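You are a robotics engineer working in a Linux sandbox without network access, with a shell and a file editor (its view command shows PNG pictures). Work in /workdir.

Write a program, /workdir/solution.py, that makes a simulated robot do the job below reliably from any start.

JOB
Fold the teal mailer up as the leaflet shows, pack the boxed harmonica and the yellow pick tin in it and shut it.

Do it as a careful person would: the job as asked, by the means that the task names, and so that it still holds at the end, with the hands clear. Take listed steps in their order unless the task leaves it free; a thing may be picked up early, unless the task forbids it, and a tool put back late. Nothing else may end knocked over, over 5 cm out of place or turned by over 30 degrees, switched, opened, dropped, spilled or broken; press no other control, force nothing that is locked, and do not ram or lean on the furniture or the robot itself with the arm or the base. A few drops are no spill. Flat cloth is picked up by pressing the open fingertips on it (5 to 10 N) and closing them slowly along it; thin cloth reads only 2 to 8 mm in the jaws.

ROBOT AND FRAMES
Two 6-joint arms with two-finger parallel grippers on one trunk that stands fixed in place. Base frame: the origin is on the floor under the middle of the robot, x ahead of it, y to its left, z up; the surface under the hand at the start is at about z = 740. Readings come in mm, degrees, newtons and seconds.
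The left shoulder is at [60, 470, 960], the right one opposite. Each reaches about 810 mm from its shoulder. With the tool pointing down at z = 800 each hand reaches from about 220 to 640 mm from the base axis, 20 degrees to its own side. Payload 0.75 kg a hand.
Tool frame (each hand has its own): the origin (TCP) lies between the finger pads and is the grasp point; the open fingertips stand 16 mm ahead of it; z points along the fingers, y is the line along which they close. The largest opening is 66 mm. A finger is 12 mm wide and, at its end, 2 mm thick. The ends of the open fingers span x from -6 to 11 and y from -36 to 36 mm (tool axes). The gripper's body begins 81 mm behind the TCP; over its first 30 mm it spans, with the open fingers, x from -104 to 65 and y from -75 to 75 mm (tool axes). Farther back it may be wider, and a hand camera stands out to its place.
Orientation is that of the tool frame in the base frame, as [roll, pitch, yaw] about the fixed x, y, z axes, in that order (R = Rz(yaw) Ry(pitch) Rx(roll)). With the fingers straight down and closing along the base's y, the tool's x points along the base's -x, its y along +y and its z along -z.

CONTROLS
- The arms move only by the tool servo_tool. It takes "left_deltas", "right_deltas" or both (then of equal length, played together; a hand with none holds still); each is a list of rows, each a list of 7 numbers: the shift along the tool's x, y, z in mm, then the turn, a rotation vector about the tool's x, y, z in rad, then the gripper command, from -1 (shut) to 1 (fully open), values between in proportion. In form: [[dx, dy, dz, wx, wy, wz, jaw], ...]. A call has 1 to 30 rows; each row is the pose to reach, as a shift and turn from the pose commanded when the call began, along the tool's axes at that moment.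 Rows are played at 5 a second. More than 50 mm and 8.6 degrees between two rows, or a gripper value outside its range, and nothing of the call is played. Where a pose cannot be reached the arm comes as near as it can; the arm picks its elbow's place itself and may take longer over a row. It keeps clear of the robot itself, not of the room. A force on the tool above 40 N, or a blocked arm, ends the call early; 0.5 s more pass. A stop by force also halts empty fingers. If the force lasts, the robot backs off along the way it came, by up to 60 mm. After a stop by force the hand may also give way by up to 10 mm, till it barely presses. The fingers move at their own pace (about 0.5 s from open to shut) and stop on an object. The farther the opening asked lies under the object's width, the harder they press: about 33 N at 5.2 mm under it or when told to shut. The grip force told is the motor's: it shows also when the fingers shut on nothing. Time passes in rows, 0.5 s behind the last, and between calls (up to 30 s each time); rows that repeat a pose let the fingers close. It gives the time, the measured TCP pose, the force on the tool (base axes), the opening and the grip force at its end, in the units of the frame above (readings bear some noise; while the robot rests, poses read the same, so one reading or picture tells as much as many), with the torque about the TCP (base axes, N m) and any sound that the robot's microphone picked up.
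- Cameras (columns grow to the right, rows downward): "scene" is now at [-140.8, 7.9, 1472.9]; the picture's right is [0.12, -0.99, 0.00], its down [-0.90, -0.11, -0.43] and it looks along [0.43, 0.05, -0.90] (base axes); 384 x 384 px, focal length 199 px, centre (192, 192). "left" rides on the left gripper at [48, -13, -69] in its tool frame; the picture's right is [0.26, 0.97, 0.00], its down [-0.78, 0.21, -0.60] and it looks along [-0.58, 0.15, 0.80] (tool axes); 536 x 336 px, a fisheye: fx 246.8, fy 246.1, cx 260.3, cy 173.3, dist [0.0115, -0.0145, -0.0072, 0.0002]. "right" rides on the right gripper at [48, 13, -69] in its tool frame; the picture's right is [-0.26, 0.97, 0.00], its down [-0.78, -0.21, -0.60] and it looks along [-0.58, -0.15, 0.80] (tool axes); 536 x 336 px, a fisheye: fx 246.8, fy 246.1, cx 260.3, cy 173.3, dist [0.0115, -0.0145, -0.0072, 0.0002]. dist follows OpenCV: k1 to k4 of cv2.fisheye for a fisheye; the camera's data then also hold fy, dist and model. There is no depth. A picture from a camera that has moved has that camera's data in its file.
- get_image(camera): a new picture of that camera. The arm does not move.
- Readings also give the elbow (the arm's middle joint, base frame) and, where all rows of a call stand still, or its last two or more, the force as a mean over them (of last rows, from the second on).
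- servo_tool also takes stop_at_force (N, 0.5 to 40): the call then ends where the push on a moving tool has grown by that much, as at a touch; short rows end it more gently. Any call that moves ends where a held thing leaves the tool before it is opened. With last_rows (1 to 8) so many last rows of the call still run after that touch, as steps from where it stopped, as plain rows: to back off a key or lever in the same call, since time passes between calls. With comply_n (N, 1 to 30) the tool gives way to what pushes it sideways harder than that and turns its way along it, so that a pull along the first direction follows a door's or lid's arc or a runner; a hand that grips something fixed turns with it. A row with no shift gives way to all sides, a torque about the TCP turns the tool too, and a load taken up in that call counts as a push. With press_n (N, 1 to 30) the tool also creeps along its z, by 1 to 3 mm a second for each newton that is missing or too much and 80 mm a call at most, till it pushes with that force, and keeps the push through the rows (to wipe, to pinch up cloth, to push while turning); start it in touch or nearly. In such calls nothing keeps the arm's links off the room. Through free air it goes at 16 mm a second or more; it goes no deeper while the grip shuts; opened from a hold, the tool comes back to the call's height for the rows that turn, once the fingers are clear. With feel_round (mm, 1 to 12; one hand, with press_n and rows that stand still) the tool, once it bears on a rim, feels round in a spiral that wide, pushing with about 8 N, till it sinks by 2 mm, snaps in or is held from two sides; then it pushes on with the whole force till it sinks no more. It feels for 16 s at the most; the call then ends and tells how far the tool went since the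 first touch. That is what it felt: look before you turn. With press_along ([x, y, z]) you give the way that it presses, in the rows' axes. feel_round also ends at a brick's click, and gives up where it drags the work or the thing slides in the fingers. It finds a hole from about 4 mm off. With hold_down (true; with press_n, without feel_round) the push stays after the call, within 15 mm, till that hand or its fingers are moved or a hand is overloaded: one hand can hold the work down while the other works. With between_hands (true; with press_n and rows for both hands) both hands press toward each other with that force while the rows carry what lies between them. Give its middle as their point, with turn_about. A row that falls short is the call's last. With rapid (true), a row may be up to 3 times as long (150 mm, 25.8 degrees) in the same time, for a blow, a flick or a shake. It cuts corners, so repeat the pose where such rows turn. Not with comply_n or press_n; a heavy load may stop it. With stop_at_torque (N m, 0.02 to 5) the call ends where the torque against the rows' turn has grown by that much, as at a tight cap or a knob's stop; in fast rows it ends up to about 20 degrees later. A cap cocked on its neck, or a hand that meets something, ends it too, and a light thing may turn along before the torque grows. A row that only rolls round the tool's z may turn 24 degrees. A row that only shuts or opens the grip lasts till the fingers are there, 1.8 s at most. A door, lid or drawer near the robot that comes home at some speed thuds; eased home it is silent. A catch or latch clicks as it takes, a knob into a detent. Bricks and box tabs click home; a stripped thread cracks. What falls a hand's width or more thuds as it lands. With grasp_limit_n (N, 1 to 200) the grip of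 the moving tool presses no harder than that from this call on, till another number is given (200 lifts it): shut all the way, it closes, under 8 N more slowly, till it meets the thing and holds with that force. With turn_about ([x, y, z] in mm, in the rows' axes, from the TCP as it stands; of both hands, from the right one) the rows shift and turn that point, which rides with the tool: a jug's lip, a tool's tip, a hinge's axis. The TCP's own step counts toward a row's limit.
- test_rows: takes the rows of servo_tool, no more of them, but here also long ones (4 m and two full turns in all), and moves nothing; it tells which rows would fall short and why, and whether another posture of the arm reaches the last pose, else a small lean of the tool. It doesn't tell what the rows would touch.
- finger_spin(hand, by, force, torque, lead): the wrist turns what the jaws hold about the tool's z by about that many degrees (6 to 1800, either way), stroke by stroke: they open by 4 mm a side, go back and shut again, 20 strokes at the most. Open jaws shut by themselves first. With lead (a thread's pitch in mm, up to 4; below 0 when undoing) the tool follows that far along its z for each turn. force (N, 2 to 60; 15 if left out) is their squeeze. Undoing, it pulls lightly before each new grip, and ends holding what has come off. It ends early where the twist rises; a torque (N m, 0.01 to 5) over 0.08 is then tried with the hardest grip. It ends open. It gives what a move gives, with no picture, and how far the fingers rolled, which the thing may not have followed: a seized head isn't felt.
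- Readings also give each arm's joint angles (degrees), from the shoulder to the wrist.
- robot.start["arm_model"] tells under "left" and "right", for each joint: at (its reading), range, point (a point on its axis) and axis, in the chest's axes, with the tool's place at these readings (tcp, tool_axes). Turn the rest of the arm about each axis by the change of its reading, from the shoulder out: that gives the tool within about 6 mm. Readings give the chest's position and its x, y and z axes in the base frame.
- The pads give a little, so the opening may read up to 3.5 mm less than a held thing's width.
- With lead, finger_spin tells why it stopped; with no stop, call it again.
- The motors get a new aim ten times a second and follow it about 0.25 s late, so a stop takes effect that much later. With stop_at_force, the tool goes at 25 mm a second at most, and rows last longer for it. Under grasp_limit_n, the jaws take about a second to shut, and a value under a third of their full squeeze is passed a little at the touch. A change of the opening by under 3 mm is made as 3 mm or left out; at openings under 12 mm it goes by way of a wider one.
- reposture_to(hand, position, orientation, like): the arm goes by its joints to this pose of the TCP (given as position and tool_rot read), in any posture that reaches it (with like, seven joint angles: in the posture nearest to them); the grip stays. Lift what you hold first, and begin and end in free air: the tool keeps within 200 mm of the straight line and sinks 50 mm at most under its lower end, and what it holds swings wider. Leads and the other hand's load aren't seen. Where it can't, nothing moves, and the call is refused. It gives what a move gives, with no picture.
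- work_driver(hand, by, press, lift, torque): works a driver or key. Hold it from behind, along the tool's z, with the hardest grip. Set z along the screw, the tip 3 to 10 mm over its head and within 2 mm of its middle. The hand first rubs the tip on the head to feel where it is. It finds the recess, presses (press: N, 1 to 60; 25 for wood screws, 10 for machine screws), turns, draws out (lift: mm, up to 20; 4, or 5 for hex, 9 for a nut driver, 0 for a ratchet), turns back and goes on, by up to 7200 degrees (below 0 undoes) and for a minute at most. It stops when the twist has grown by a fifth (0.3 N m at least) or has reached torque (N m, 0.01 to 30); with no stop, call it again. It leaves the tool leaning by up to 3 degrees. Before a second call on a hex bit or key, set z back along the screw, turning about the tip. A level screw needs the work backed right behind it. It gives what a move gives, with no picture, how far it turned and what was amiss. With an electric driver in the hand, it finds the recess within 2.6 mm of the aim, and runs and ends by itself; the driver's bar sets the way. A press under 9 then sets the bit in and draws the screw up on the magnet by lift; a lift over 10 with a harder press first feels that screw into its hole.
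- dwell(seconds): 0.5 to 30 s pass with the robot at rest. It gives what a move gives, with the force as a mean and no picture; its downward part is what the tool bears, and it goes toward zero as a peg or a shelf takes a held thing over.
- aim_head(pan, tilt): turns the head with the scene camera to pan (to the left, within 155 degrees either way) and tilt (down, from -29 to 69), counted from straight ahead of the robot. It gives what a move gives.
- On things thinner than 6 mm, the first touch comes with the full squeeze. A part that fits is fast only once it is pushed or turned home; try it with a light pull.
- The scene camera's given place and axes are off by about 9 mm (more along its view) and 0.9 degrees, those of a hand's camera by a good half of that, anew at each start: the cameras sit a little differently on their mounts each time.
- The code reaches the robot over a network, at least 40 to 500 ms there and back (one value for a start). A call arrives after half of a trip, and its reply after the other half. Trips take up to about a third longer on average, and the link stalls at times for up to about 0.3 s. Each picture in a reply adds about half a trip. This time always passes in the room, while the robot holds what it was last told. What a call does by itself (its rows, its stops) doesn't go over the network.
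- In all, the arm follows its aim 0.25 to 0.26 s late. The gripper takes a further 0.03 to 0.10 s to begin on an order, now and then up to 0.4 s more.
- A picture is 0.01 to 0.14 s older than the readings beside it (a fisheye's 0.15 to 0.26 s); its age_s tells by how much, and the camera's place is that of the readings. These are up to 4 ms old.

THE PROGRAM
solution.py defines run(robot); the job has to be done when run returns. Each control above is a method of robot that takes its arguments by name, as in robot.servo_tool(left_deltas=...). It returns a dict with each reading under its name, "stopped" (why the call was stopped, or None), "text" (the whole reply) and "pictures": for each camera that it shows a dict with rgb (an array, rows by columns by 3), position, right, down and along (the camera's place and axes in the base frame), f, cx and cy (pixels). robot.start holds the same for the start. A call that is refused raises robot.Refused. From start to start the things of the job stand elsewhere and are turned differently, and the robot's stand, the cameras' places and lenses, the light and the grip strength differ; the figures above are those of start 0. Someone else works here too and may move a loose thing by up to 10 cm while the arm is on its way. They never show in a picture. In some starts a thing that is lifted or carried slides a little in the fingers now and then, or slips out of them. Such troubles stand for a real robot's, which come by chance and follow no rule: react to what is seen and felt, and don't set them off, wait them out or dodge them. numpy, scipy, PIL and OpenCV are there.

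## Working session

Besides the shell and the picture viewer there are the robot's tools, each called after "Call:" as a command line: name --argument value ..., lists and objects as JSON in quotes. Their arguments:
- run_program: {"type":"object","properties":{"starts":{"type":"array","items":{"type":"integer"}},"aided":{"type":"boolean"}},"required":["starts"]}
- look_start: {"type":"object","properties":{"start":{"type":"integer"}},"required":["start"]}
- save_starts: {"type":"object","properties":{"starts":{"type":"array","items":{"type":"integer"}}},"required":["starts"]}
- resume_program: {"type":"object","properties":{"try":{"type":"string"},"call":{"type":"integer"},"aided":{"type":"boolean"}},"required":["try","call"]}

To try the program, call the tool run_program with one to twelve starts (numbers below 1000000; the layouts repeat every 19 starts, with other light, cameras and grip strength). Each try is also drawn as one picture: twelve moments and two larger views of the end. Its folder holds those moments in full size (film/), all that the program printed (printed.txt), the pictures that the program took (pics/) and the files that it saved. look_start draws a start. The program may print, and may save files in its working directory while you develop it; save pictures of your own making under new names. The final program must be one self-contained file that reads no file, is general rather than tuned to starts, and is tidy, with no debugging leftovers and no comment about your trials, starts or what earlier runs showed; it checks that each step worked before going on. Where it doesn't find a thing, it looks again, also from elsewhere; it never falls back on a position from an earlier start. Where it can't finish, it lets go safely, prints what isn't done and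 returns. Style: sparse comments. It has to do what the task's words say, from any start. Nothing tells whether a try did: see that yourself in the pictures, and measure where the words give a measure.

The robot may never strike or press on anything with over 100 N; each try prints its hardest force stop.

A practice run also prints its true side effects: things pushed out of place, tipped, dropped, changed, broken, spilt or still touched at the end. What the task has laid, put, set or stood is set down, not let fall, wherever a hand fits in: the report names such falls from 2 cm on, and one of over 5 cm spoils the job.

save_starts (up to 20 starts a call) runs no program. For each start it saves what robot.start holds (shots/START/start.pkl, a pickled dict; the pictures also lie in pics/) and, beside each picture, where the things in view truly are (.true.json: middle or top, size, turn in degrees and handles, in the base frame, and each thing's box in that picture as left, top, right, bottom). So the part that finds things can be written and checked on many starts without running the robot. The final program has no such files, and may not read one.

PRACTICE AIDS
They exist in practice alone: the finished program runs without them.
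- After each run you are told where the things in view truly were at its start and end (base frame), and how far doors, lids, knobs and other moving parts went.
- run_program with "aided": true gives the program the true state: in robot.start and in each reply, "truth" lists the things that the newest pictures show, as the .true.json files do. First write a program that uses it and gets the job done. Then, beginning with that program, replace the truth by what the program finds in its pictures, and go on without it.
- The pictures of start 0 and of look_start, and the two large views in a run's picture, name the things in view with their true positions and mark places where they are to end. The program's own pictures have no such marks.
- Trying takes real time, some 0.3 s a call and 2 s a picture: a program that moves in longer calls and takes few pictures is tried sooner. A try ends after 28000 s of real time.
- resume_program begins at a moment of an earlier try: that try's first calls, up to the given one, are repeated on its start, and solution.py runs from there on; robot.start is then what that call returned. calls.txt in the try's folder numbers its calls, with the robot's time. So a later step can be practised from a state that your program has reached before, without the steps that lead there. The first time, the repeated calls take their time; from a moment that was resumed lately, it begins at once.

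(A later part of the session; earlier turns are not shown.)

```bash
cd /workdir && cat dev/p2.py
```

```text
# The mailer

CARD = 1.5


def mirrored(half):
    return half + [(x, -y) for x, y in half[::-1]]


def cut_panels():
    """For each panel: its parent, a point of its crease, the way from there into it, and its outline on the blank."""
    panels = {
        'base': (None, None, None, mirrored([(-53.5, 88.3), (53.5, 88.3)])),
        'front': ('base', (-53.5, 0), (-1, 0),
                  mirrored([(-104.5, 3), (-108, 8.5), (-114.6, 10.5), (-114.6, 84.8), (-53.5, 84.8)])),
        'back': ('base', (53.5, 0), (1, 0), mirrored([(53.5, 84.8), (114.6, 84.8)])),
        'lid': ('back', (114.6, 0), (1, 0), mirrored([(114.6, 77), (218.5, 77)])),
        'tuck': ('lid', (218.5, 0), (1, 0),
                 mirrored([(218.5, 72.3), (253, 72.3), (261, 70.8), (267.4, 66.5), (271.8, 60), (273.3, 52)]))}
    ear = [(57, 84.8), (61, 134), (98, 134), (111.5, 110), (113, 84.8)]
    wing = [(118, 77), (120, 87), (124, 96), (131, 106), (140, 114.5), (150, 121.7), (162, 129), (194, 129),
            (211.5, 80), (212, 77)]
    for hand, side in SIDE.items():
        for name, parent, crease, line in (
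                ('front ear', 'front', 84.8, [(-x, y) for x, y in ear]),
                ('back ear', 'back', 84.8, ear),
                ('outer', 'base', 88.3, [(-55, 88.3), (-55, 149.2), (55, 149.2), (55, 88.3)]),
                ('top', hand + ' outer', 149.2, [(-52, 149.2), (-51.5, 156.3), (51.5, 156.3), (52, 149.2)]),
                ('inner', hand + ' top', 156.3, [(-51.5, 156.3), (-48, 216), (48, 216), (51.5, 156.3)]),
                ('wing', 'lid', 77, wing)):
            panels[f'{hand} {name}'] = parent, (0, side * crease), (0, side), [(x, side * y) for x, y in line]
    return panels


PANELS = cut_panels()
NAMES = list(PANELS)


def family(*names):
    return [n for name in names for n in (name, *family(*(child for child in NAMES if PANELS[child][0] == name)))]


def panel_map():
    labels = np.full((500, 500), -1, np.int16)
    for k, name in enumerate(NAMES):
        corners = (np.array(PANELS[name][3])[:, ::-1] + [250, 170]) * 8
        cv2.fillPoly(labels, [corners.round().astype(np.int32)], k, shift=3)
    return labels


PANEL_MAP = panel_map()


def panel_at(P):
    i = np.clip(P[..., :2] + [170.5, 250.5], 0, 499).astype(int)
    return PANEL_MAP[i[..., 0], i[..., 1]]


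def card_edges():
    """Points along the panels' outlines: panel, place, tangent and whether the card is cut there."""
    rows = []
    for k, name in enumerate(NAMES):
        line = np.array(PANELS[name][3], float)
        if cv2.contourArea(line.astype(np.float32), True) < 0:
            line = line[::-1]
        for p, q in zip(line, np.roll(line, -1, 0)):
            n = round(norm(q - p) / 5)
            rows += [[k, *(p + (q - p) * (i + .5) / n), CARD, *(q - p) / norm(q - p), 0] for i in range(n)]
    rows = np.array(rows)
    P, T = rows[:, 1:4], rows[:, 4:]
    return rows[:, 0].astype(int), P, T, panel_at(P + 1.5 * np.cross(T, Z)) < 0


EDGE_PANEL, EDGE_POINT, EDGE_WAY, EDGE_CUT = card_edges()


def turned(G, P):
    return np.einsum('nij,nj->ni', G, P)


class Box:
    """The mailer's place (x, y, yaw) and the angle of each crease."""

    def __init__(self, at, fold=None):
        self.at = np.array(at, float)
        self.fold = dict(fold or dict.fromkeys(NAMES[1:], 0.0))

    def base(self):
        return rot(Z, self.at[2]), np.array([*self.at[:2], TABLE])

    def frames(self, fold=None):
        """Turns and shifts that take each panel from the flat blank to its place in the room."""
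        fold, frames = {**self.fold, **(fold or {})}, {'base': self.base()}
        for name in NAMES[1:]:
            parent, crease, way, _ = PANELS[name]
            (G, t), H, p = frames[parent], rot([way[1], -way[0], 0], fold[name]), np.array([*crease, CARD])
            frames[name] = G @ H, t + G @ (p - H @ p)
        return [np.array(column) for column in zip(*frames.values())]

    def panel(self, name, fold=None):
        return [column[NAMES.index(name)] for column in self.frames(fold)]

    def upright(self, name, **fold):
        """A frame on the panel's crease whose axes are the mailer's while the panel stands upright."""
        G, t = self.panel(name, fold)
        return G @ rot(Y, 90), t + G @ [*PANELS[name][1], CARD]

    def local(self, p):
        G, t = self.base()
        return (p - t) @ G


# Seeing

def project(pic, P):
    """Pixels of points given in the camera's axes."""
    r = norm(P[..., :2]) + 1e-9
    if 'dist' in pic:
        t = np.arctan2(r, P[..., 2])
        scale = t * np.polyval([*pic['dist'][3::-1], 1], np.minimum(t * t, 2.2)) / r
    else:
        scale = 1 / np.maximum(P[..., 2], 1)
    return P[..., :2] * scale[..., None] * [pic['f'], pic.get('fy', pic['f'])] + [pic['cx'], pic['cy']]


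def fisheye_rays(pic, uv):
    flat = (uv - [pic['cx'], pic['cy']]) / [pic['f'], pic['fy']]
    t = r = norm(flat) + 1e-9
    for _ in range(8):
        t = r / np.polyval([*pic['dist'][3::-1], 1], np.minimum(t * t, 2.2))
    return np.c_[flat * (np.sin(t) / r)[:, None], np.cos(t)]


def sample(image, uv):
    return map_coordinates(image, [uv[..., 1], uv[..., 0]], order=1, mode='nearest')


def normals(pic, c, R, P, tangent, out):
    uv = project(pic, (P - c) @ R)
    t, o = (project(pic, (P + .1 * way - c) @ R) - uv for way in (tangent, out))
    n = np.c_[t[:, 1], -t[:, 0]] / (norm(t)[:, None] + 1e-12)
    return uv, n * np.where((n * o).sum(1) < 0, -1, 1)[:, None]


def depth(G, t, c, D):
    """How many of their own lengths the rays D go from c before they meet card."""
    o, d = np.einsum('ki,kij->kj', c - t, G)[:, None], D @ G
    u = (2 * CARD * (o[..., 2] > CARD) - o[..., 2]) / (d[..., 2] + 1e-9)
    return np.where((u > 0) & (panel_at(o + u[..., None] * d) == np.arange(len(G))[:, None]), u, np.inf).min(0)


# Points on the card's edges as a camera sees them; outline: with no card behind them; facing: not seen edge-on.
Edges = namedtuple('Edges', 'panel point uv normal length outline facing')


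class View:
    """A picture with its camera's place, how teal it is, and where no hand hides the room."""

    def __init__(self, pic, c, R, hands=()):
        self.pic, self.c, self.R = pic, c, R
        self.rgb = cv2.GaussianBlur(pic['rgb'].astype(np.float32), (0, 0), .7)
        r, g, b = self.rgb.transpose(2, 0, 1)
        self.chroma, hue = (g + b) / 2 - r, (g - b) / np.maximum(r - b, 1)
        self.teal = self.chroma / (r + g + b + 40)
        self.warm = np.float32((r - b > .06 * (r + g + b + 30)) & (hue < .95))
        self.hue = np.where(self.warm, np.maximum(hue, -.1), .45)
        self.light = cv2.blur(self.rgb.max(2), (3, 3))
        hidden = np.zeros(self.teal.shape, np.uint8)
        for w in hands:
            for part in hand_parts(w.gap) @ w.R.T + w.p:
                P = np.concatenate([part * k + part[:, None] * (1 - k) for k in (.25, .5)]).reshape(-1, 3)
                if ((P - c) @ R[:, 2]).min() > 5:
                    cv2.fillConvexPoly(hidden, cv2.convexHull(self.pixels(P).astype(np.int32)), 1)
        self.known = (1 - cv2.dilate(hidden, np.ones((9, 9)))).astype(np.float32) * (self.light > 14)
        self.known[[0, -1]] = self.known[:, [0, -1]] = 0
        vote = np.clip((self.teal - .08) / .05, -1.0 * (self.light > 35), 1)
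        self.vote = cv2.GaussianBlur(vote * self.known, (0, 0), 2)

    def pixels(self, P, slip=np.zeros(6)):
        return project(self.pic, (P - self.c - slip[:3]) @ (rodr(slip[3:] / 200) @ self.R))

    def expect(self, G, t, slip=np.zeros(6)):
        """The edges that should show if the panels have the turns G and the shifts t."""
        Gk, tk = G[EDGE_PANEL], t[EDGE_PANEL]
        P = EDGE_POINT + np.outer(np.sign(((self.c - tk) * Gk[..., 2]).sum(1) - CARD), CARD * Z)
        D, T = turned(Gk, P) + tk - self.c, turned(Gk, EDGE_WAY)
        out, far = np.cross(T, Gk[..., 2]), norm(D)
        across = np.cross(T, D)
        pixel = across * (np.sign((across * out).sum(1)) * far / self.pic['f'] / (norm(across) + 1e-9))[:, None]
        brown = -(D * out).sum(1) * 2 * CARD * self.pic['f'] / far ** 2 > 1.5
        shown = (depth(G, t, self.c, D - .7 * out) > 1 - 1 / far) & np.isfinite(depth(G, t, self.c, D - 5 * pixel))
        beyond = np.minimum(depth(G, t, self.c, D + .8 * pixel + .7 * out), depth(G, t, self.c, D + 4 * pixel))
        in_sight = (D @ self.R[:, 2] > .4 * far) & (D[:, 0] + self.c[0] > 170)
        k = shown & in_sight & (np.isinf(beyond) | EDGE_CUT & (beyond > 1 + 8 / far * ~brown))
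        uv = self.pixels(self.c + D[k], slip)
        n = self.pixels(self.c + D[k] + pixel[k], slip) - uv
        return Edges(EDGE_PANEL[k], P[k], uv, n / norm(n)[:, None], (norm(across) / far ** 2)[k] * 5 * self.pic['f'],
                     np.isinf(beyond[k]), (abs((D * Gk[..., 2]).sum(1)) > .15 * far)[k])

    def match(self, edges, reach):
        """For each edge point: how far along its normal the picture has an edge, whether it has, and whether it must."""
        steps = np.arange(-reach - 4.5, reach + 4.6, .5)
        line = edges.uv[:, None] + edges.normal[:, None] * steps[:, None]
        teal, chroma, light, known = (sample(image, line) for image in (self.teal, self.chroma, self.light, self.known))

        def by(values, shift):
            return values[..., 9 + shift:len(steps) - 9 + shift]
        inside, outside = np.maximum(by(teal, -5), by(teal, -9)), np.minimum(by(teal, 2), by(teal, 4))
        fall, glare = by(chroma, -2) - by(chroma, 2), by(light, 2) - by(light, -2)
        ends = (outside < np.minimum(inside - .07, .1)) * np.maximum(fall / 3, glare / 30)
        shades = ~edges.outline[:, None] * (by(teal, -5) > .1) * abs(fall) / (4 + .2 * abs(by(chroma, 0)))
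        strength = np.maximum(ends, shades) * (inside > .08) * (by(known, 0) > .5)
        best = (strength * (1 - .6 * (by(steps, 0) / reach) ** 2)).argmax(1)
        known = known[:, abs(steps + 1.25) < 1.5].min(1) > .5
        found = known & (strength.max(1) > 1)
        lit = sample(self.light, edges.uv - 3 * edges.normal) > 35
        return by(steps, 0)[best], found, found | known & lit & (edges.facing | ~edges.outline)

    def denies(self, edges):
        """Points of the outline that have no teal inside or only teal outside."""
        line = edges.uv[:, None] + edges.normal[:, None] * np.array([-9, -7, -5, -3, 3, 5, 7])[:, None]
        teal, known = sample(self.teal, line), sample(self.known * (self.light > 30), line) > .5
        bare = (teal[:, :4].max(1) < .04) & known[:, :4].all(1) & edges.facing
        return edges.outline & (bare | (teal[:, 4:].min(1) > .08) & known[:, 4:].all(1))

    def covers(self, G, t):
        """How well the card, so placed, agrees with the teal area."""
        uv = np.mgrid[4:self.teal.shape[1]:8, 4:self.teal.shape[0]:8].reshape(2, -1).T
        return sample(self.vote, uv) @ np.isfinite(depth(G, t, self.c, fisheye_rays(self.pic, uv) @ self.R.T))


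def among(panels, names):
    return np.isin(panels, [NAMES.index(name) for name in names])


def slide(box, views, skip, far):
    """Tries the mailer at many places round its own and keeps the one at which its outline fits best."""
    G, t = box.frames()
    n = min(round(far / 4), 18)
    steps, yaws = np.linspace(-far, far, 2 * n + 1), np.linspace(-.35 * far, .35 * far, 2 * math.ceil(.55 * n) + 1)
    grid = np.stack(np.meshgrid(steps, steps, yaws), -1).reshape(-1, 3)
    score = -.05 * norm(grid)
    for v in views:
        e = v.expect(G, t)
        use = np.flatnonzero(e.outline & ~among(e.panel, skip))[::2 + n // 8]
        Q = (turned(G[e.panel], e.point) + t[e.panel] - t[0])[use]
        uv = v.pixels(Q @ yawed(grid[:, 2]).transpose(0, 2, 1) + t[0] + grid[:, None] * [1, 1, 0])
        score += (sample(v.vote, uv - 5 * e.normal[use]) - sample(v.vote, uv + 5 * e.normal[use])).sum(1)
    box.at = box.at + grid[score.argmax()]


def sweep(box, views, name, skip, angles):
    """Tries a panel at many angles and keeps the one at which edges and teal area fit best."""
    def score(deg):
        total, (G, t) = -.04 * abs(deg - box.fold[name]), box.frames({name: deg})
        for v in views:
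            e = v.expect(G, t)
            off, found, told = v.match(e, 4)
            gain = np.where(found, .2 * (1 - abs(off) / 8), -np.where(e.outline, .1, .05) * told)
            total += v.covers(G, t) + (gain * e.length) @ ~among(e.panel, skip)
        return total
    box.fold[name] = max(angles, key=score)


def refine(box, views, spreads, reaches, skip=()):
    """Fits place, angles and small slips of the cameras to the edges; counts outline points found, sought, denied."""
    x = prior = np.r_[box.at, list(box.fold.values()), np.zeros(6 * len(views))]
    spread = np.r_[15, 15, 10, [spreads.get(name, .7) for name in box.fold], np.ones(6 * len(views))]

    def unpack(x):
        return Box(x[:3], dict(zip(box.fold, x[3:]))), x[3 + len(box.fold):].reshape(-1, 6)

    def moved(x):
        guess, slips = unpack(x)
        G, t = guess.frames()
        return np.concatenate([((v.pixels(turned(G[e.panel], e.point) + t[e.panel], slip) - e.uv) * e.normal).sum(1)
                               for v, slip, e in zip(views, slips, edges)])
    for reach in reaches:
        guess, slips = unpack(x)
        edges = [v.expect(*guess.frames(), slip) for v, slip in zip(views, slips)]
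        off, found, told = np.hstack([v.match(e, reach) for v, e in zip(views, edges)])
        panel, outline = np.hstack([(e.panel, e.outline) for e in edges])
        weight = found * ~among(panel, skip) * (.2 + .3 * outline)
        J, step = np.array([moved(x + .1 * e) for e in np.eye(len(x))]).T * 10, 0 * x
        for _ in range(6):
            Jw = J.T * weight / (1 + ((J @ step - off) * 3 / reach) ** 2)
            step = np.linalg.solve(Jw @ J + np.diag(spread ** -2.), Jw @ off + (prior - x) / spread ** 2)
        x = x + step
    box.at = x[:3]
    box.fold.update({name: deg for name, deg in unpack(x)[0].fold.items() if name in spreads})
    denied = sum(v.denies(v.expect(*box.frames(), slip)).sum() for v, slip in zip(views, unpack(x)[1]))
    return outline @ (found * (abs(J @ step - off) < 1.8)), outline @ told, denied


def fit_box(box, views, loose, changed, far):
    """loose: the range of each crease that is free to move; changed: those whose angle may be anywhere in it."""
    changed = [name for name in NAMES if name in changed]
    if far:
        slide(box, views, family(*changed), far)
        refine(box, views, {}, (9, 6), family(*changed))
    for i, name in enumerate(changed):
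        sweep(box, views, name, family(*changed[i + 1:]), np.arange(*loose[name], 3.))
    return refine(box, views, {name: 10 if name in changed else 3 for name in loose}, (6, 4, 3))


def best_fit(b, views, changed, far):
    """Searches ever more widely until a fit is clearly right, or else takes the best one if it is fair."""
    fits = []
    for names, far in ((changed, far), (changed, 48), (b.loose, 48), (changed, 125), (b.loose, 125)):
        box = Box(b.box.at, b.box.fold)
        found, sought, denied = fit_box(box, views, b.loose, names, far)
        seen(b, box, views, names, far, found, sought, denied)  #D
        if found > max(50, .86 * sought):
            return box
        fair = found > max(25, .5 * sought, 3.3 * denied)
        fits.append((found - denied - .3 * (sought - found) - 15 * bool(fits), fair, box))
    _, fair, box = max(fits, key=lambda fit: fit[0])
    check(fair, 'the mailer does not look as it should')
    return box


def see(b, arms, *changed, far=16):
    """Brings the mailer's place and the angles of its loose panels up to date."""
    views = [b.view(a) for a in arms]
    b.box = best_fit(b, views, changed, far)
    return views


def oblong(length, width):
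    half = [(x, width / 2, 0, 1) for x in np.linspace(-.42, .42, 7) * length]
    half += [(length / 2, y, 1, 0) for y in np.linspace(-.3, .3, 4) * width]
    return np.r_[half, -np.array(half)]


def disc(radius):
    return np.array([[radius * cos(t), radius * sin(t), cos(t), sin(t)] for t in range(0, 360, 18)])


# rim: points with their normals; tint: how hue and brightness tell the thing from the wood round it.
Thing = namedtuple('Thing', 'name rim height width yaws tint')
HARMONICA = Thing('harmonica', oblong(108, 34), 21, 34, range(0, 180, 15), (-4, 0))
TIN = Thing('pick tin', disc(25), 16, 50, [0], (8, 2))


def locate(thing, view, low, high, floor=TABLE):
    """Where between the corners low and high the thing's outline stands out best: a score and (x, y, yaw)."""
    like = thing.tint[0] * view.hue + thing.tint[1] * np.log(view.rgb[..., 0] + 20)

    def best(xs, ys, yaws, inset, sharpness):
        grid = np.stack(np.meshgrid(xs, ys, yaws), -1).reshape(-1, 3)
        turn = yawed(grid[:, 2]).transpose(0, 2, 1)[:, :2]
        P, n = thing.rim[:, :2] @ turn + grid[:, None] * [1, 1, 0], thing.rim[:, 2:] @ turn
        P[..., 2] = floor + thing.height * (((view.c - P) * n).sum(2) < 0)
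        inner, outer = view.pixels(P - inset * n), view.pixels(P + inset * n)
        known = sample(view.known, inner) * sample(view.known, outer)
        rise = np.clip(sample(like, inner) - sample(like, outer), -1, 1) * sample(view.warm, inner)
        weight = np.maximum(known.sum(1), .8 * len(thing.rim))
        mean = (known * rise).sum(1) / weight
        score = mean - .5 * np.sqrt((known * (rise - mean[:, None]) ** 2).sum(1) / weight)
        return score.max(), np.average(grid, 0, np.exp((score - score.max()) * sharpness))
    at = best(np.arange(low[0], high[0], 6), np.arange(low[1], high[1], 6), thing.yaws, 7, 1e4)[1]
    for step, inset in ((1.5, 3.5), (.7, 2.5)):
        at = best(*(at[:, None] + np.outer([1, 1, 1.6], np.arange(-5, 6) * step)), inset, 100)[1]
    return best(*at[:, None], 5, 1)[0], at


# Measuring the arms against the flat blank

# Stretches of the blank's left half whose edges stand clear.
OUTLINE = [[(-114.7, 12), (-114.7, 84)], [(-113, 87), (-111.5, 110), (-98, 134), (-61, 134)], [(-55, 137), (-55, 148)],
           [(-51.5, 152), (-48, 216), (-38, 216)], [(-18, 216), (18, 216)], [(38, 216), (48, 216), (51.5, 152)],
           [(55, 148), (55, 137)], [(61, 134), (98, 134), (111.5, 110), (112.5, 94)],
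           [(124, 96), (131, 106), (140, 114.5), (150, 121.7), (162, 129), (194, 129), (211.5, 80)],
           [(222, 72.3), (253, 72.3), (261, 70.8), (267.4, 66.5), (271.8, 60), (273.3, 52), (273.3, 0)]]
# Where each hand looks from: place over the table, slant of the fingers and spin.
OUTLOOKS = [((-40, 170, 190), (0, 0), -50), ((10, 110, 110), (.1, -.25), -130), ((20, 30, 120), (.3, -.7), -170),
            ((0, 40, 130), (.2, -.6), 0), ((-60, 60, 110), (-.35, -.35), 10), ((60, 170, 100), (-.2, .15), -70),
            ((-30, -10, 110), (0, -.4), -90)]


def finger_edges():
    """Points on the outlines of the open fingers, with tangents and outward ways."""
    rows = []
    for s in (1, -1):
        rows += [([-1.23 - .365 * k, s * (33 + .102 * k), 15.7 - k], [-.365, s * .102, -1], -X)
                 for k in np.linspace(2, 50, 17)]
        rows += [([8.5 + .204 * k, s * (35.25 + .426 * k), 15.7 - k], [.204, s * .426, -1], X)
                 for k in np.linspace(2, 30, 15)]
        rows += [([k, s * 33, 15.7], X, Z) for k in np.linspace(.7, 6.6, 8)]
    return np.array(rows).transpose(1, 0, 2)


def fit_mount(a, pics):
    """Where the camera sits on the hand, from the fingers' outlines."""
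    (c, R), pic, (P, T, O) = nominal_mount(a.side), pics[0], finger_edges()
    light = np.mean([p['rgb'].max(2).astype(np.float32) for p in pics], 0)
    coarse, fine = np.log(cv2.GaussianBlur(light, (0, 0), 1) + 20), cv2.GaussianBlur(light, (0, 0), .7)
    n = normals(pic, c, R, P, T, O)[1][::2]
    grid = np.mgrid[-14:15, -14:15, -14:15].reshape(3, -1).T
    uv = project(pic, (P[::2] - c - grid[:, None]) @ R)
    score = np.clip(sample(coarse, uv + 2.5 * n) - sample(coarse, uv - 2.5 * n), -.3, .5).mean(1)
    x = np.r_[grid[score.argmax()], 0., 0, 0]

    def mount(x):
        return c + x[:3], rodr(x[3:] / 400) @ R

    def misses(x):
        c, R = mount(x)
        return np.r_[((project(pic, (P - c) @ R) - edge) * n).sum(1) * found, x * [.05, .05, .05, .2, .2, .2]]
    for reach in (6, 3, 2):
        uv, n = normals(pic, *mount(x), P, T, O)
        steps = np.arange(-reach - 1, reach + 1.01, .2)
        values = sample(fine, uv[:, None] + n[:, None] * steps[:, None])
        rise = values[:, 10:] - values[:, :-10]
        k = rise.argmax(1)
        found, edge = (rise.max(1) > 12) & (k > 0) & (k < rise.shape[1] - 1), uv + n * steps[5:-5][k][:, None]
        x = least_squares(misses, x, loss='cauchy', f_scale=.5).x
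    note('mount', a.name, np.mean(found & (abs(misses(x)[:len(P)]) < 1)).round(2), x[:3].round(1))  #D
    return mount(x)


def match_blank(view, yaws, cell=4):
    """The place (x, y, yaw) at which the flat blank covers most teal and least wood."""
    xs, ys = np.arange(-100, 860, cell), np.arange(-480, 480, cell)
    P = np.stack([*np.meshgrid(xs, ys, indexing='ij'), np.full((len(xs), len(ys)), TABLE + 2)], -1)
    ahead = (P - view.c) @ view.R[:, 2] > .3 * norm(P - view.c)
    teal = sample(view.teal * view.known, view.pixels(P)) * ahead
    votes = (1.0 * (teal > .06) - (teal < -.06)).astype(np.float32)
    shape, n, tries = np.array(mirrored(sum(OUTLINE, []))), 310 // cell, []
    for yaw in yaws:
        mask = np.zeros((2 * n + 1, 2 * n + 1), np.uint8)
        corners = (shape @ rot(Z, yaw)[:2, :2].T / cell + n)[:, ::-1] * 16
        cv2.fillPoly(mask, [corners.round().astype(np.int32)], 1, shift=4)
        kernel = (2.0 * mask - cv2.dilate(mask, np.ones((17, 17)))).astype(np.float32)
        score = cv2.filter2D(votes, -1, kernel, borderType=cv2.BORDER_CONSTANT) / abs(kernel).sum()
        i, j = np.unravel_index(score.argmax(), score.shape)
        tries.append((score[i, j], xs[i], ys[j], yaw))
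    return np.array(max(tries)[1:], float)


def blank_outline():
    rows = []
    for line in map(np.array, OUTLINE):
        for p, q in zip(line, line[1:]):
            n, (tx, ty) = max(1, int(norm(q - p) / 4)), (q - p) / norm(q - p)
            for x, y in p + np.outer((np.arange(n) + .5) / n, q - p):
                rows += [([x, y, 2 * CARD], [tx, ty, 0]), ([x, -y, 2 * CARD], [-tx, ty, 0])]
    P, T = np.array(rows).transpose(1, 0, 2)
    return P, T, np.cross(Z, T)


def trace_blank(view, box):
    """Points of the blank's outline with the pixels and normals at which the picture shows them."""
    (G, t), (P, T, O) = box.base(), blank_outline()
    c, R = (view.c - t) @ G, G.T @ view.R

    def misses(x):
        return ((project(view.pic, (Q[found] - c - x[:3]) @ (rodr(x[3:] / 300) @ R)) - edge[found]) * n[found]).sum(1)
    for reach in (30, 20, 12, 8, 5, 4, 3):
        Q = P - np.outer(((c - P) * O).sum(1) > 0, CARD * Z)
        uv, n = normals(view.pic, c, R, Q, T, O)
        steps = np.arange(-reach - 3, reach + 3.01, .25)
        teal = sample(view.teal * view.known, uv[:, None] + n[:, None] * steps[:, None])
        drop = (teal[:, 8:-16] - teal[:, 16:-8]) * ((teal[:, :-24] > .05) & (teal[:, 24:] < -.05))
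        found, edge = drop.max(1) > .04, uv + n * steps[12:-12][drop.argmax(1)][:, None]
        if found.sum() < 20:
            return [], [], []
        x = least_squares(lambda x: np.r_[misses(x), .1 * x], np.zeros(6), loss='soft_l1',
                          f_scale=max(reach / 8, .5)).x
        good = abs(misses(x)) < 1.2
        c, R = c + x[:3], rodr(x[3:] / 300) @ R
    return Q[found][good], edge[found][good], n[found][good]


def outlook(a, near, place, slant, spin):
    way = np.array([slant[0], a.side * slant[1], -1])
    tilt = rot(np.cross(-Z, way), math.degrees(math.atan(norm(slant)))) if any(slant) else np.eye(3)
    p = np.array([np.clip(near[0] + 30, 340, 370), .5 * near[1], TABLE]) + np.multiply(place, [1, a.side, 1])
    poses = [Pose(p + a.side * out * Y, tilt @ tool(a.side * spin)) for out in range(0, 200, 5)]
    return next((w for w in poses if a.joints(w) is not None), poses[0])


def calibrate(b):
    """Finds the blank, and from each hand's pictures of it the offsets of that arm's joints."""
    b.first_view = b.view()
    near, traces = match_blank(b.first_view, range(-180, 180, 3)), []
    for a in b.arms:
        o, pics = b.other(a), []
        b.swing({o: Pose(np.array([350, o.side * 320, 980.]), tool(-o.side * 50))}, hold=0)
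        for spot in OUTLOOKS:
            b.swing({a: outlook(a, near, *spot)}, hold=2)
            pics.append(b.picture(a))
        a.mount = fit_mount(a, pics)
        for pic in pics:
            view = View(pic, *a.camera(pic['q']))
            Q, uv, n = trace_blank(view, Box(match_blank(view, near[2] + np.arange(-12, 13, 3))))
            if len(Q) > 80:
                traces.append((a, pic, Q, uv, n))
    if min(sum(trace[0] is a for trace in traces) for a in b.arms) < 4:
        raise Trouble('the hands do not see enough of the blank')

    def misses(x):
        (G, t), parts = Box(x[:3]).base(), [.5 * x[3:]]
        for a, own in zip(b.arms, x[3:].reshape(2, 9)):
            a.offsets, a.shift = own[:6], own[6:]
        for a, pic, Q, uv, n in traces:
            c, R = a.camera(pic['q'])
            parts.append(((project(pic, (Q @ G.T + t - c) @ R) - uv) * n).sum(1))
        return parts
    x = np.r_[near, np.zeros(18)]
    for loss in ('linear', 'soft_l1'):
        x = least_squares(lambda x: np.concatenate(misses(x)), x, loss=loss).x
    worst = max(np.median(abs(part)) for part in misses(x)[1:])
    note('cal', len(traces), round(worst, 2), near, x.round(1))  #D
    # A blank that was moved between the pictures leaves misses or offsets that no arm has.
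    sound = worst < 1.5 and abs(x[3:].reshape(2, 9)[:, 6:]).max() < 15
    misses(x * sound)
    for a in b.arms:
        a.goal = a.pose(a.aim)
    if not sound:
        raise Trouble('the pictures of the blank disagree')
    b.box = Box(x[:3])
```

```bash
cd /workdir && sed -n 1,330p dev/p3.py
```

```text
# Looking and holding

ASIDE = -20, 160, 140
GRIPS = {'front': ((-53.5, 20, 38), lean(32, 0, -90)), 'side': ((-28, 84.8, 44), lean(0, -25, -180))}


def at(b, a, p, R, gap=SHUT, finger=0, push=(0, 0, 0), frame=None):
    """A pose on the mailer, given as for the left hand; finger picks one fingertip in place of their middle."""
    (G, t), M = frame or b.box.base(), np.diag([1., a.side, 1])
    return Pose(t + G @ M @ (p - R[:, 1] * finger * gap / 2), G @ M @ R @ M, gap, G @ M @ push)


def parked(a):
    return Pose(np.array([330, 290 * a.side, 980.]), lean(30 * a.side, 0, -90 * a.side))


def hover(b, a, w):
    """Goes near the work and makes sure from there that the mailer has not been moved."""
    b.swing({a: w}, hold=2)
    see(b, [a], far=0)


def inspect(b, a, p, *changed):
    b.swing({a: at(b, a, p, lean(30, 0, -90), OPEN)}, hold=2)
    see(b, [a], *changed)


def release(b):
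    if b.holder:
        a, w, b.holder = b.holder, b.anchor, None
        b.go(a, w, hold=1)
        b.go(a, w.but(gap=30), hold=1)
        b.go(a, w.but(gap=30).back(70), step=15)


def survey(b, *changed):
    release(b)
    b.swing({a: parked(a) for a in b.arms}, hold=2)
    see(b, b.arms, *changed)


def pin(b, a, p, leans):
    """Presses the card onto the table with the open fingertips, in the first lean that the arm takes with ease."""
    def pose():
        return max((at(b, a, (*p, 4), lean(*k), OPEN) for k in leans), key=lambda w: min(a.ease(w, w.back(60)), 8))
    hover(b, a, pose().back(60))
    w = pose()
    b.reach(a, w.back(10), 2.5)
    b.go(a, w, w.but(push=-16 * Z), step=4)


def unpin(b, a):
    w = a.goal.but(push=0 * Z)
    b.go(a, w, w.back(8), w.back(60), step=15)
    b.swing({a: parked(a)})


def grasp(b, a, wall):
    def pose():
        return at(b, a, GRIPS[wall][0] - 36 * cos(b.box.fold['front']) * X, GRIPS[wall][1], 34)
    survey(b)
    hover(b, a, pose().back(70))
    w = pose()
    b.reach(a, w.back(36))
    b.reach(a, w, 1.6, step=8)
    b.go(a, w.but(gap=SHUT), hold=3)
    check(1 < a.width < 12, f'the {wall} wall is not in the jaws')
    b.holder, b.held, b.anchor = a, wall, w.but(gap=SHUT)
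    b.box.at[:2] -= 36 * cos(b.box.fold['front']) * b.box.base()[0][:2, 0]
    b.box.fold['front'] = 90


def take(b, a, wall, to):
    """Holds the mailer by a wall, slides it to where the other hand can work on it and presses it down."""
    if (b.holder, b.held) == (a, wall):
        b.swing({b.other(a): parked(b.other(a))}, hold=0)
    else:
        grasp(b, a, wall)
    route = []
    for place in np.linspace(b.box.at, to, 5):
        G = rot(Z, place[2] - b.box.at[2])
        route.append(Pose(np.r_[place[:2], TABLE] + G @ (b.anchor.p - b.box.base()[1]), G @ b.anchor.R, SHUT))
    b.go(a, *route, step=8, turn=3, hold=1)
    b.settle(a)
    b.anchor, b.box.at = route[-1], np.array(to, float)
    b.go(a, b.anchor.but(push=-7 * Z), hold=1)


# The front and back walls

def drag(b, goal):
    """Slides the flat blank by two fingertips in the notches between its back ears and its wings."""
    def notch(a, y, z, push=0):
        def pose(k, y, z):
            return at(b, a, (118, y, z + 3), lean(*k, -90), push=-push * Z)
        leans = [(out, ahead) for out in range(15, 56, 10) for ahead in range(0, -31, -10)]
        return pose(max(leans, key=lambda k: min(a.ease(pose(k, 95, 0), pose(k, 125, 40)), 25) + .4 * k[1]
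                        - .02 * abs(k[0] - 30)), y, z)

    def both(*route, **options):
        b.follow({a: [notch(a, *k) for k in route] for a in b.arms}, **options)
    b.swing({a: notch(a, 125, 40) for a in b.arms}, hold=2)
    see(b, b.arms)
    both((125, 40), (112, 7), hold=1)
    for a in b.arms:
        b.settle(a, 2)
    both((110, 0), (110, 0, 1.2), (88, 0, 1.2), step=4)
    routes = {a: [] for a in b.arms}
    for place in np.linspace(b.box.at, goal, 5)[1:]:
        b.box.at = place
        for a in b.arms:
            routes[a].append(notch(a, 90, 0, 1.2))
    b.follow(routes, step=6, turn=2, hold=1)
    both((100, 0), (106, 8), (125, 40), step=15)


def lay_askew(b, within):
    """Turns the blank so that one hand pushes straight at its front edge and the other at a back ear; gives both."""
    s = math.copysign(1, b.box.at[2])
    goal = np.array([348, -20 * s, 47 * s])
    for more in range(5):
        if norm((goal - b.box.at) * [1, 1, 2.5]) < within + more:
            return b.arms[::-int(s)]
        drag(b, goal)
        survey(b)
    raise Trouble('the blank does not follow the fingers')


def about(b, a, crease, out, R):
    """Poses of the outer fingertip at some radius and angle round a crease that lies on the table."""
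    finger = np.sign(out @ R[:, 1])
    toe = 4.85 * abs(R[2, 0]) + max(0, -2.2 * finger * R[2, 1])

    def tip(r, deg, gap=OPEN, shift=0):
        return at(b, a, np.r_[crease, toe] + r * (out * cos(deg) + Z * sin(deg)) + shift, R, gap, finger)
    return tip


def pry(b, a, name, tip, r, enough):
    """Bends a flat panel off the table by the friction of a fingertip on its cut edge."""
    inward, reach = tip(r - 1, 0).p - tip(r, 0).p, tip(r, 0).p - shoulder(a.side)
    askew = math.degrees(math.atan2(np.cross(inward, reach)[2], inward @ reach))
    # The arm is stiff along its reach, and only a push near that line keeps the finger from skidding.
    push = 14 * rot(Z, np.clip(.65 * askew, -20, 20)) @ inward
    hover(b, a, tip(r + 14, 0).moved(45 * Z))
    for _ in range(6):
        if b.box.fold[name] > enough:
            return
        b.reach(a, tip(r + 7, 0).moved(5 * Z))
        b.go(a, tip(r + 6, 0).but(push=-3.5 * Z), *[tip(r - 3, 0).but(push=6.5 * inward - 3.5 * Z)] * 3,
             tip(r - 2, 0).but(push=push - 3 * Z), step=3)
        b.go(a, *[tip(r - 2, deg).but(push=push) for deg in (0, 0, 0, *range(1, 9), *range(10, 31, 2))])
        b.go(a, tip(r, 30), tip(r + 14, 30), tip(r + 14, 0).moved(45 * Z), hold=2)
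        see(b, [a], name, far=8)
    raise Trouble(f'the {name} panel does not come off the table')


def raise_front(b):
    b.loose.update({'front': (0, 120), 'left front ear': (-24, 4), 'right front ear': (-24, 4)})
    if b.box.fold['front'] < 78:
        a, o = lay_askew(b, 12)
        pin(b, o, (24, -3), [(0, 20, 0), (0, 10, 0), (10, 10, 0)])
        tip = about(b, a, (-53.5, 30), -X, rot(Y, -12) @ lean(35, 0, -90))
        pry(b, a, 'front', tip, 61, 6)
        now = min(b.box.fold['front'], 68)
        under = min(61 * sin(now) - 1, 16) * np.array([.32, 0, -1])

        def scoop(deg):
            """The fingertip goes along with the panel's edge, which would jam if it had to slide."""
            push = np.interp(deg, [now, 50], [5, 2]) * (tip(60, deg).p - tip(61, deg).p)
            return tip(61, deg, shift=under).but(push=push)

        def press(deg):
            return tip(50, deg - 5, 24, 40 * Y)
        b.reach(a, tip(61, now, shift=under - 8 * X + 2 * Z))
        b.go(a, tip(61, now, shift=under), *map(scoop, np.linspace(now, 70, 24)), step=4)
        b.go(a, tip(49, 76, 44, 25 * Y), *map(press, range(95, 156, 5)), step=4, hold=26)
        b.go(a, *map(press, range(145, 74, -10)), step=6, hold=1)
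        b.go(a, press(75).moved(30 * Z), press(75).back(90))
        b.box.fold.update({'front': 87, 'left front ear': -14, 'right front ear': -14})
        unpin(b, o)
        survey(b, 'front')
        check(b.box.fold['front'] > 78, 'the front wall does not stay up')
    b.loose['front'] = 70, 115


def raise_back(b):
    """Pries up one of the back wall's ears and swings the wall up by it."""
    a, o = lay_askew(b, 20)[::-1] if b.box.fold['back'] < 10 else b.arms[::1 if b.box.at[2] > 0 else -1]
    ear, z = a.name + ' back ear', -np.array([sin(35), cos(35), 0])
    flat = np.array([np.cross(Z, z), Z, z]).T
    b.loose.update({'back': (0, 110), ear: (-30, 60), o.name + ' back ear': (-21, 4)})

    def grip(wall, deg, gap=SHUT, finger=0):
        return at(b, a, (88, 110, CARD + finger * CARD), flat, gap, finger,
                  frame=b.box.panel(ear, {'back': wall, ear: deg}))

    def swung(wall):
        return grip(wall, np.interp(wall, [0, 45, 90, 120, 155], [50, 35, 0, -20, -35]))
    if b.box.fold['back'] < 35:
        pin(b, o, (70, 50), [(20, 0, -90), (28, -5, -90), (36, -10, -90), (44, -15, -90)])
        tip = about(b, a, (86, 84.8), Y, rot(X, 50) @ flat)
        pry(b, a, ear, tip, 49, 12)
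        b.go(a, tip(56, 1).moved(4 * Z))
        b.go(a, tip(56, 1), tip(41, 1), tip(37, 12), tip(35, 30), grip(0, 50, OPEN, -1), step=3)
        b.go(a, grip(0, 50, 8, -1), step=4)
        b.go(a, grip(0, 50), hold=3)
        unpin(b, o)
        now = 0
    elif b.box.fold['back'] < 72:
        now = b.box.fold['back']
        w = grip(now, b.box.fold[ear], 40)
        b.swing({a: w.back(60)}, hold=0)
        b.reach(a, w.back(36))
        b.go(a, w, w.but(gap=SHUT), step=10, hold=3)
    if b.box.fold['back'] < 72:
        check(1 < a.width < 12, 'the back ear is not in the jaws')
        start, route = b.box.at, []
        for wall in np.linspace(now, 90, 10)[1:]:
            b.box.at = start + ([385, 16 - 16 * a.side, 0] - start) * max(wall - 20, 0) / 70
            route.append(swung(wall))
        b.go(a, *route, step=8, turn=3)
        b.go(a, *[swung(wall).but(push=-5 * Z) for wall in range(105, 151, 15)], turn=2.5, hold=26)
        b.go(a, *[swung(wall).but(push=-3 * Z) for wall in range(140, 89, -10)], grip(90, 10), turn=3, hold=2)
        b.go(a, grip(90, 10, 30), hold=2)
        b.go(a, grip(90, 10, 30).back(25), grip(90, 10, 30).back(35).moved(60 * Z))
        b.box.fold.update({'back': 84, ear: 3, o.name + ' back ear': -8})
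        survey(b, 'back', ear)
        check(b.box.fold['back'] > 72, 'the back wall does not stay up')
    b.loose['back'] = 55, 112


# The ears and the side walls

def fold_ear(b, a, wall, to):
    """Sweeps an ear far into the mailer, from where it springs back to about square."""
    e, R = (1, lean(44, -27, -184)) if wall == 'back' else (-1, lean(45, -3, -175))

    def tip(deg, force=0, r=38):
        along, normal = np.array([-e * sin(deg), cos(deg), 0]), np.array([e * cos(deg), sin(deg), 0])
        crease = [e * (53.5 + 22 * cos(b.box.fold[wall])), 84.8, 24]
        return at(b, a, crease + r * along + 6.5 * normal, R, push=-force * normal)
    now = b.box.fold[f'{a.name} {wall} ear'] - 18
    b.swing({a: tip(now, r=65).moved(55 * Z)}, hold=0)
    b.go(a, tip(now, r=65), tip(now), step=12)
    b.go(a, *[tip(deg, max(deg, 0) / 60) for deg in np.linspace(now, to, 16)], step=6, hold=1)
    b.insist(a)
    b.go(a, *[tip(deg, (deg - 80) / 30) for deg in np.linspace(to, 80, 5)], tip(70), step=8)
    b.go(a, tip(70).back(30), tip(70).back(40).moved(50 * Z))
    b.box.fold[f'{a.name} {wall} ear'] = 87


def fold_ears(b, a):
    take(b, b.other(a), 'front', (388, 15, -14 * a.side))
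    ears = {wall: f'{a.name} {wall} ear' for wall in ('back', 'front')}
    b.loose.update(dict.fromkeys(ears.values(), (-25, 115)))
    for more in (0, 6, 12, None):
        inspect(b, a, (0, 115, 110), 'back', *ears.values())
        open_ears = [wall for wall, ear in ears.items() if b.box.fold[ear] < 78]
        if not open_ears:
            break
        check(more is not None, 'an ear does not stay in')
        for wall in open_ears:
            fold_ear(b, a, wall, {'back': 152, 'front': 138}[wall] + more)
    b.loose.update(dict.fromkeys(ears.values(), (60, 112)))


def right_back(b, a, to):
    """Pushes the back wall upright by the lid's wing."""
    def tip(wall, off=0):
        G, t = b.box.panel(a.name + ' wing', {'back': wall})
        return at(b, a, 0 * Z, lean(45, 22, 0)).but(p=t + G @ [172, 105 * a.side, -6 - off])
    now = b.box.fold['back']
    b.swing({a: tip(now, 14).back(70)}, hold=0)
    b.reach(a, tip(now, 14))
    b.go(a, tip(to), step=5, hold=2)
    b.go(a, tip(now, 10), tip(now, 10).back(60))
    b.box.fold['back'] = 85


def raise_side(b, a):
    """The holding hand tips the mailer, so that a finger of the other gets under the side flap and can bend it up."""
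    def under(y, z, gap=46):
        return at(b, a, (-15, y, z), lean(50, 10, 0), gap, 1)
    o, w, (G, t) = b.holder, b.anchor, b.box.base()
    tilt, pivot = rot(G[:, 0], 10.5 * a.side), t - 88 * a.side * G[:, 1]
    b.swing({a: under(240, 50, OPEN)}, hold=0)
    b.go(o, w, Pose(pivot + tilt @ (w.p - pivot) + 4 * Z, tilt @ w.R, SHUT), hold=1)
    b.reach(a, under(236, 11, OPEN))
    b.go(a, under(195, 11, OPEN), step=8)
    b.follow({a: [under(194, 20, OPEN), under(189, 35, OPEN)], o: [w, w.but(push=-8 * Z)]}, step=6, hold=1)
    b.go(a, under(170, 66, 56), under(140, 89), under(103, 98), under(80, 98), under(62, 91), step=6, hold=2)
    b.go(a, under(90, 100), under(140, 92), under(185, 75), step=10)
    b.go(a, under(200, 130))
    b.box.fold.update({a.name + ' outer': 46, a.name + ' top': 12})


def over_side(b, a, z, gap=SHUT, force=0):
    return at(b, a, (-5, 83.5, z), lean(12, -14, -180), gap, push=-force * Z)


def roll_side(b, a):
    """Rolls the inner wall over the ears, squeezes it against the outer one and drags its tabs home."""
    def jaws(y, z, out, gap):
        return at(b, a, (-5, y, z), lean(out, np.interp(out, [0, 30], [-14, -22]), -180), gap, 1)

    def pinch(gap, z, up=0):
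        return at(b, a, (-5, 84.8, z), lean(0, -14, -180), gap, push=up * Z)
    walls, clicks = family(a.name + ' outer'), b.clicks
    if sum(b.box.fold[name] for name in walls[1:]) < 45:
        way_in = (185, 115, 30, 50), (175, 72, 30, 50), (124, 90, 28, 50), (98, 91, 26, 50), (76, 82, 25, 52), \
            (65, 73, 25, 49)
    else:
        way_in = (125, 130, 45, OPEN), (106, 86, 45, OPEN), (73, 87, 45, OPEN), (46, 92, 45, OPEN)
    b.swing({a: jaws(*way_in[0])}, hold=0)
    b.reach(a, jaws(*way_in[1]))
    # This is how the walls spring back if the tabs do not take.
    b.box.fold.update(zip(walls, (54, 45, 50)))
    b.go(a, *[jaws(*k) for k in (*way_in[2:], (56, 67, 25, 44), (51, 60, 22, 43), (50, 49, 14, 42), (52, 37, 6, 39),
                                 (58, 26, 0, 33))], step=5)
    b.go(b.holder, b.anchor.but(push=-5 * Z))
    for k in ((22, 29), (14, 30, 2)):
        b.go(a, pinch(*k), hold=3)
    for force in (18, 22, 26, 28, 28, 28):
        b.go(a, pinch(SHUT, 31, 3), hold=7, grasp_limit_n=200)
        b.go(a, pinch(SHUT, 31, -force), hold=5, grasp_limit_n=7)
        if b.clicks - clicks > 1:
            b.box.fold.update(dict.fromkeys(walls, 90))
```

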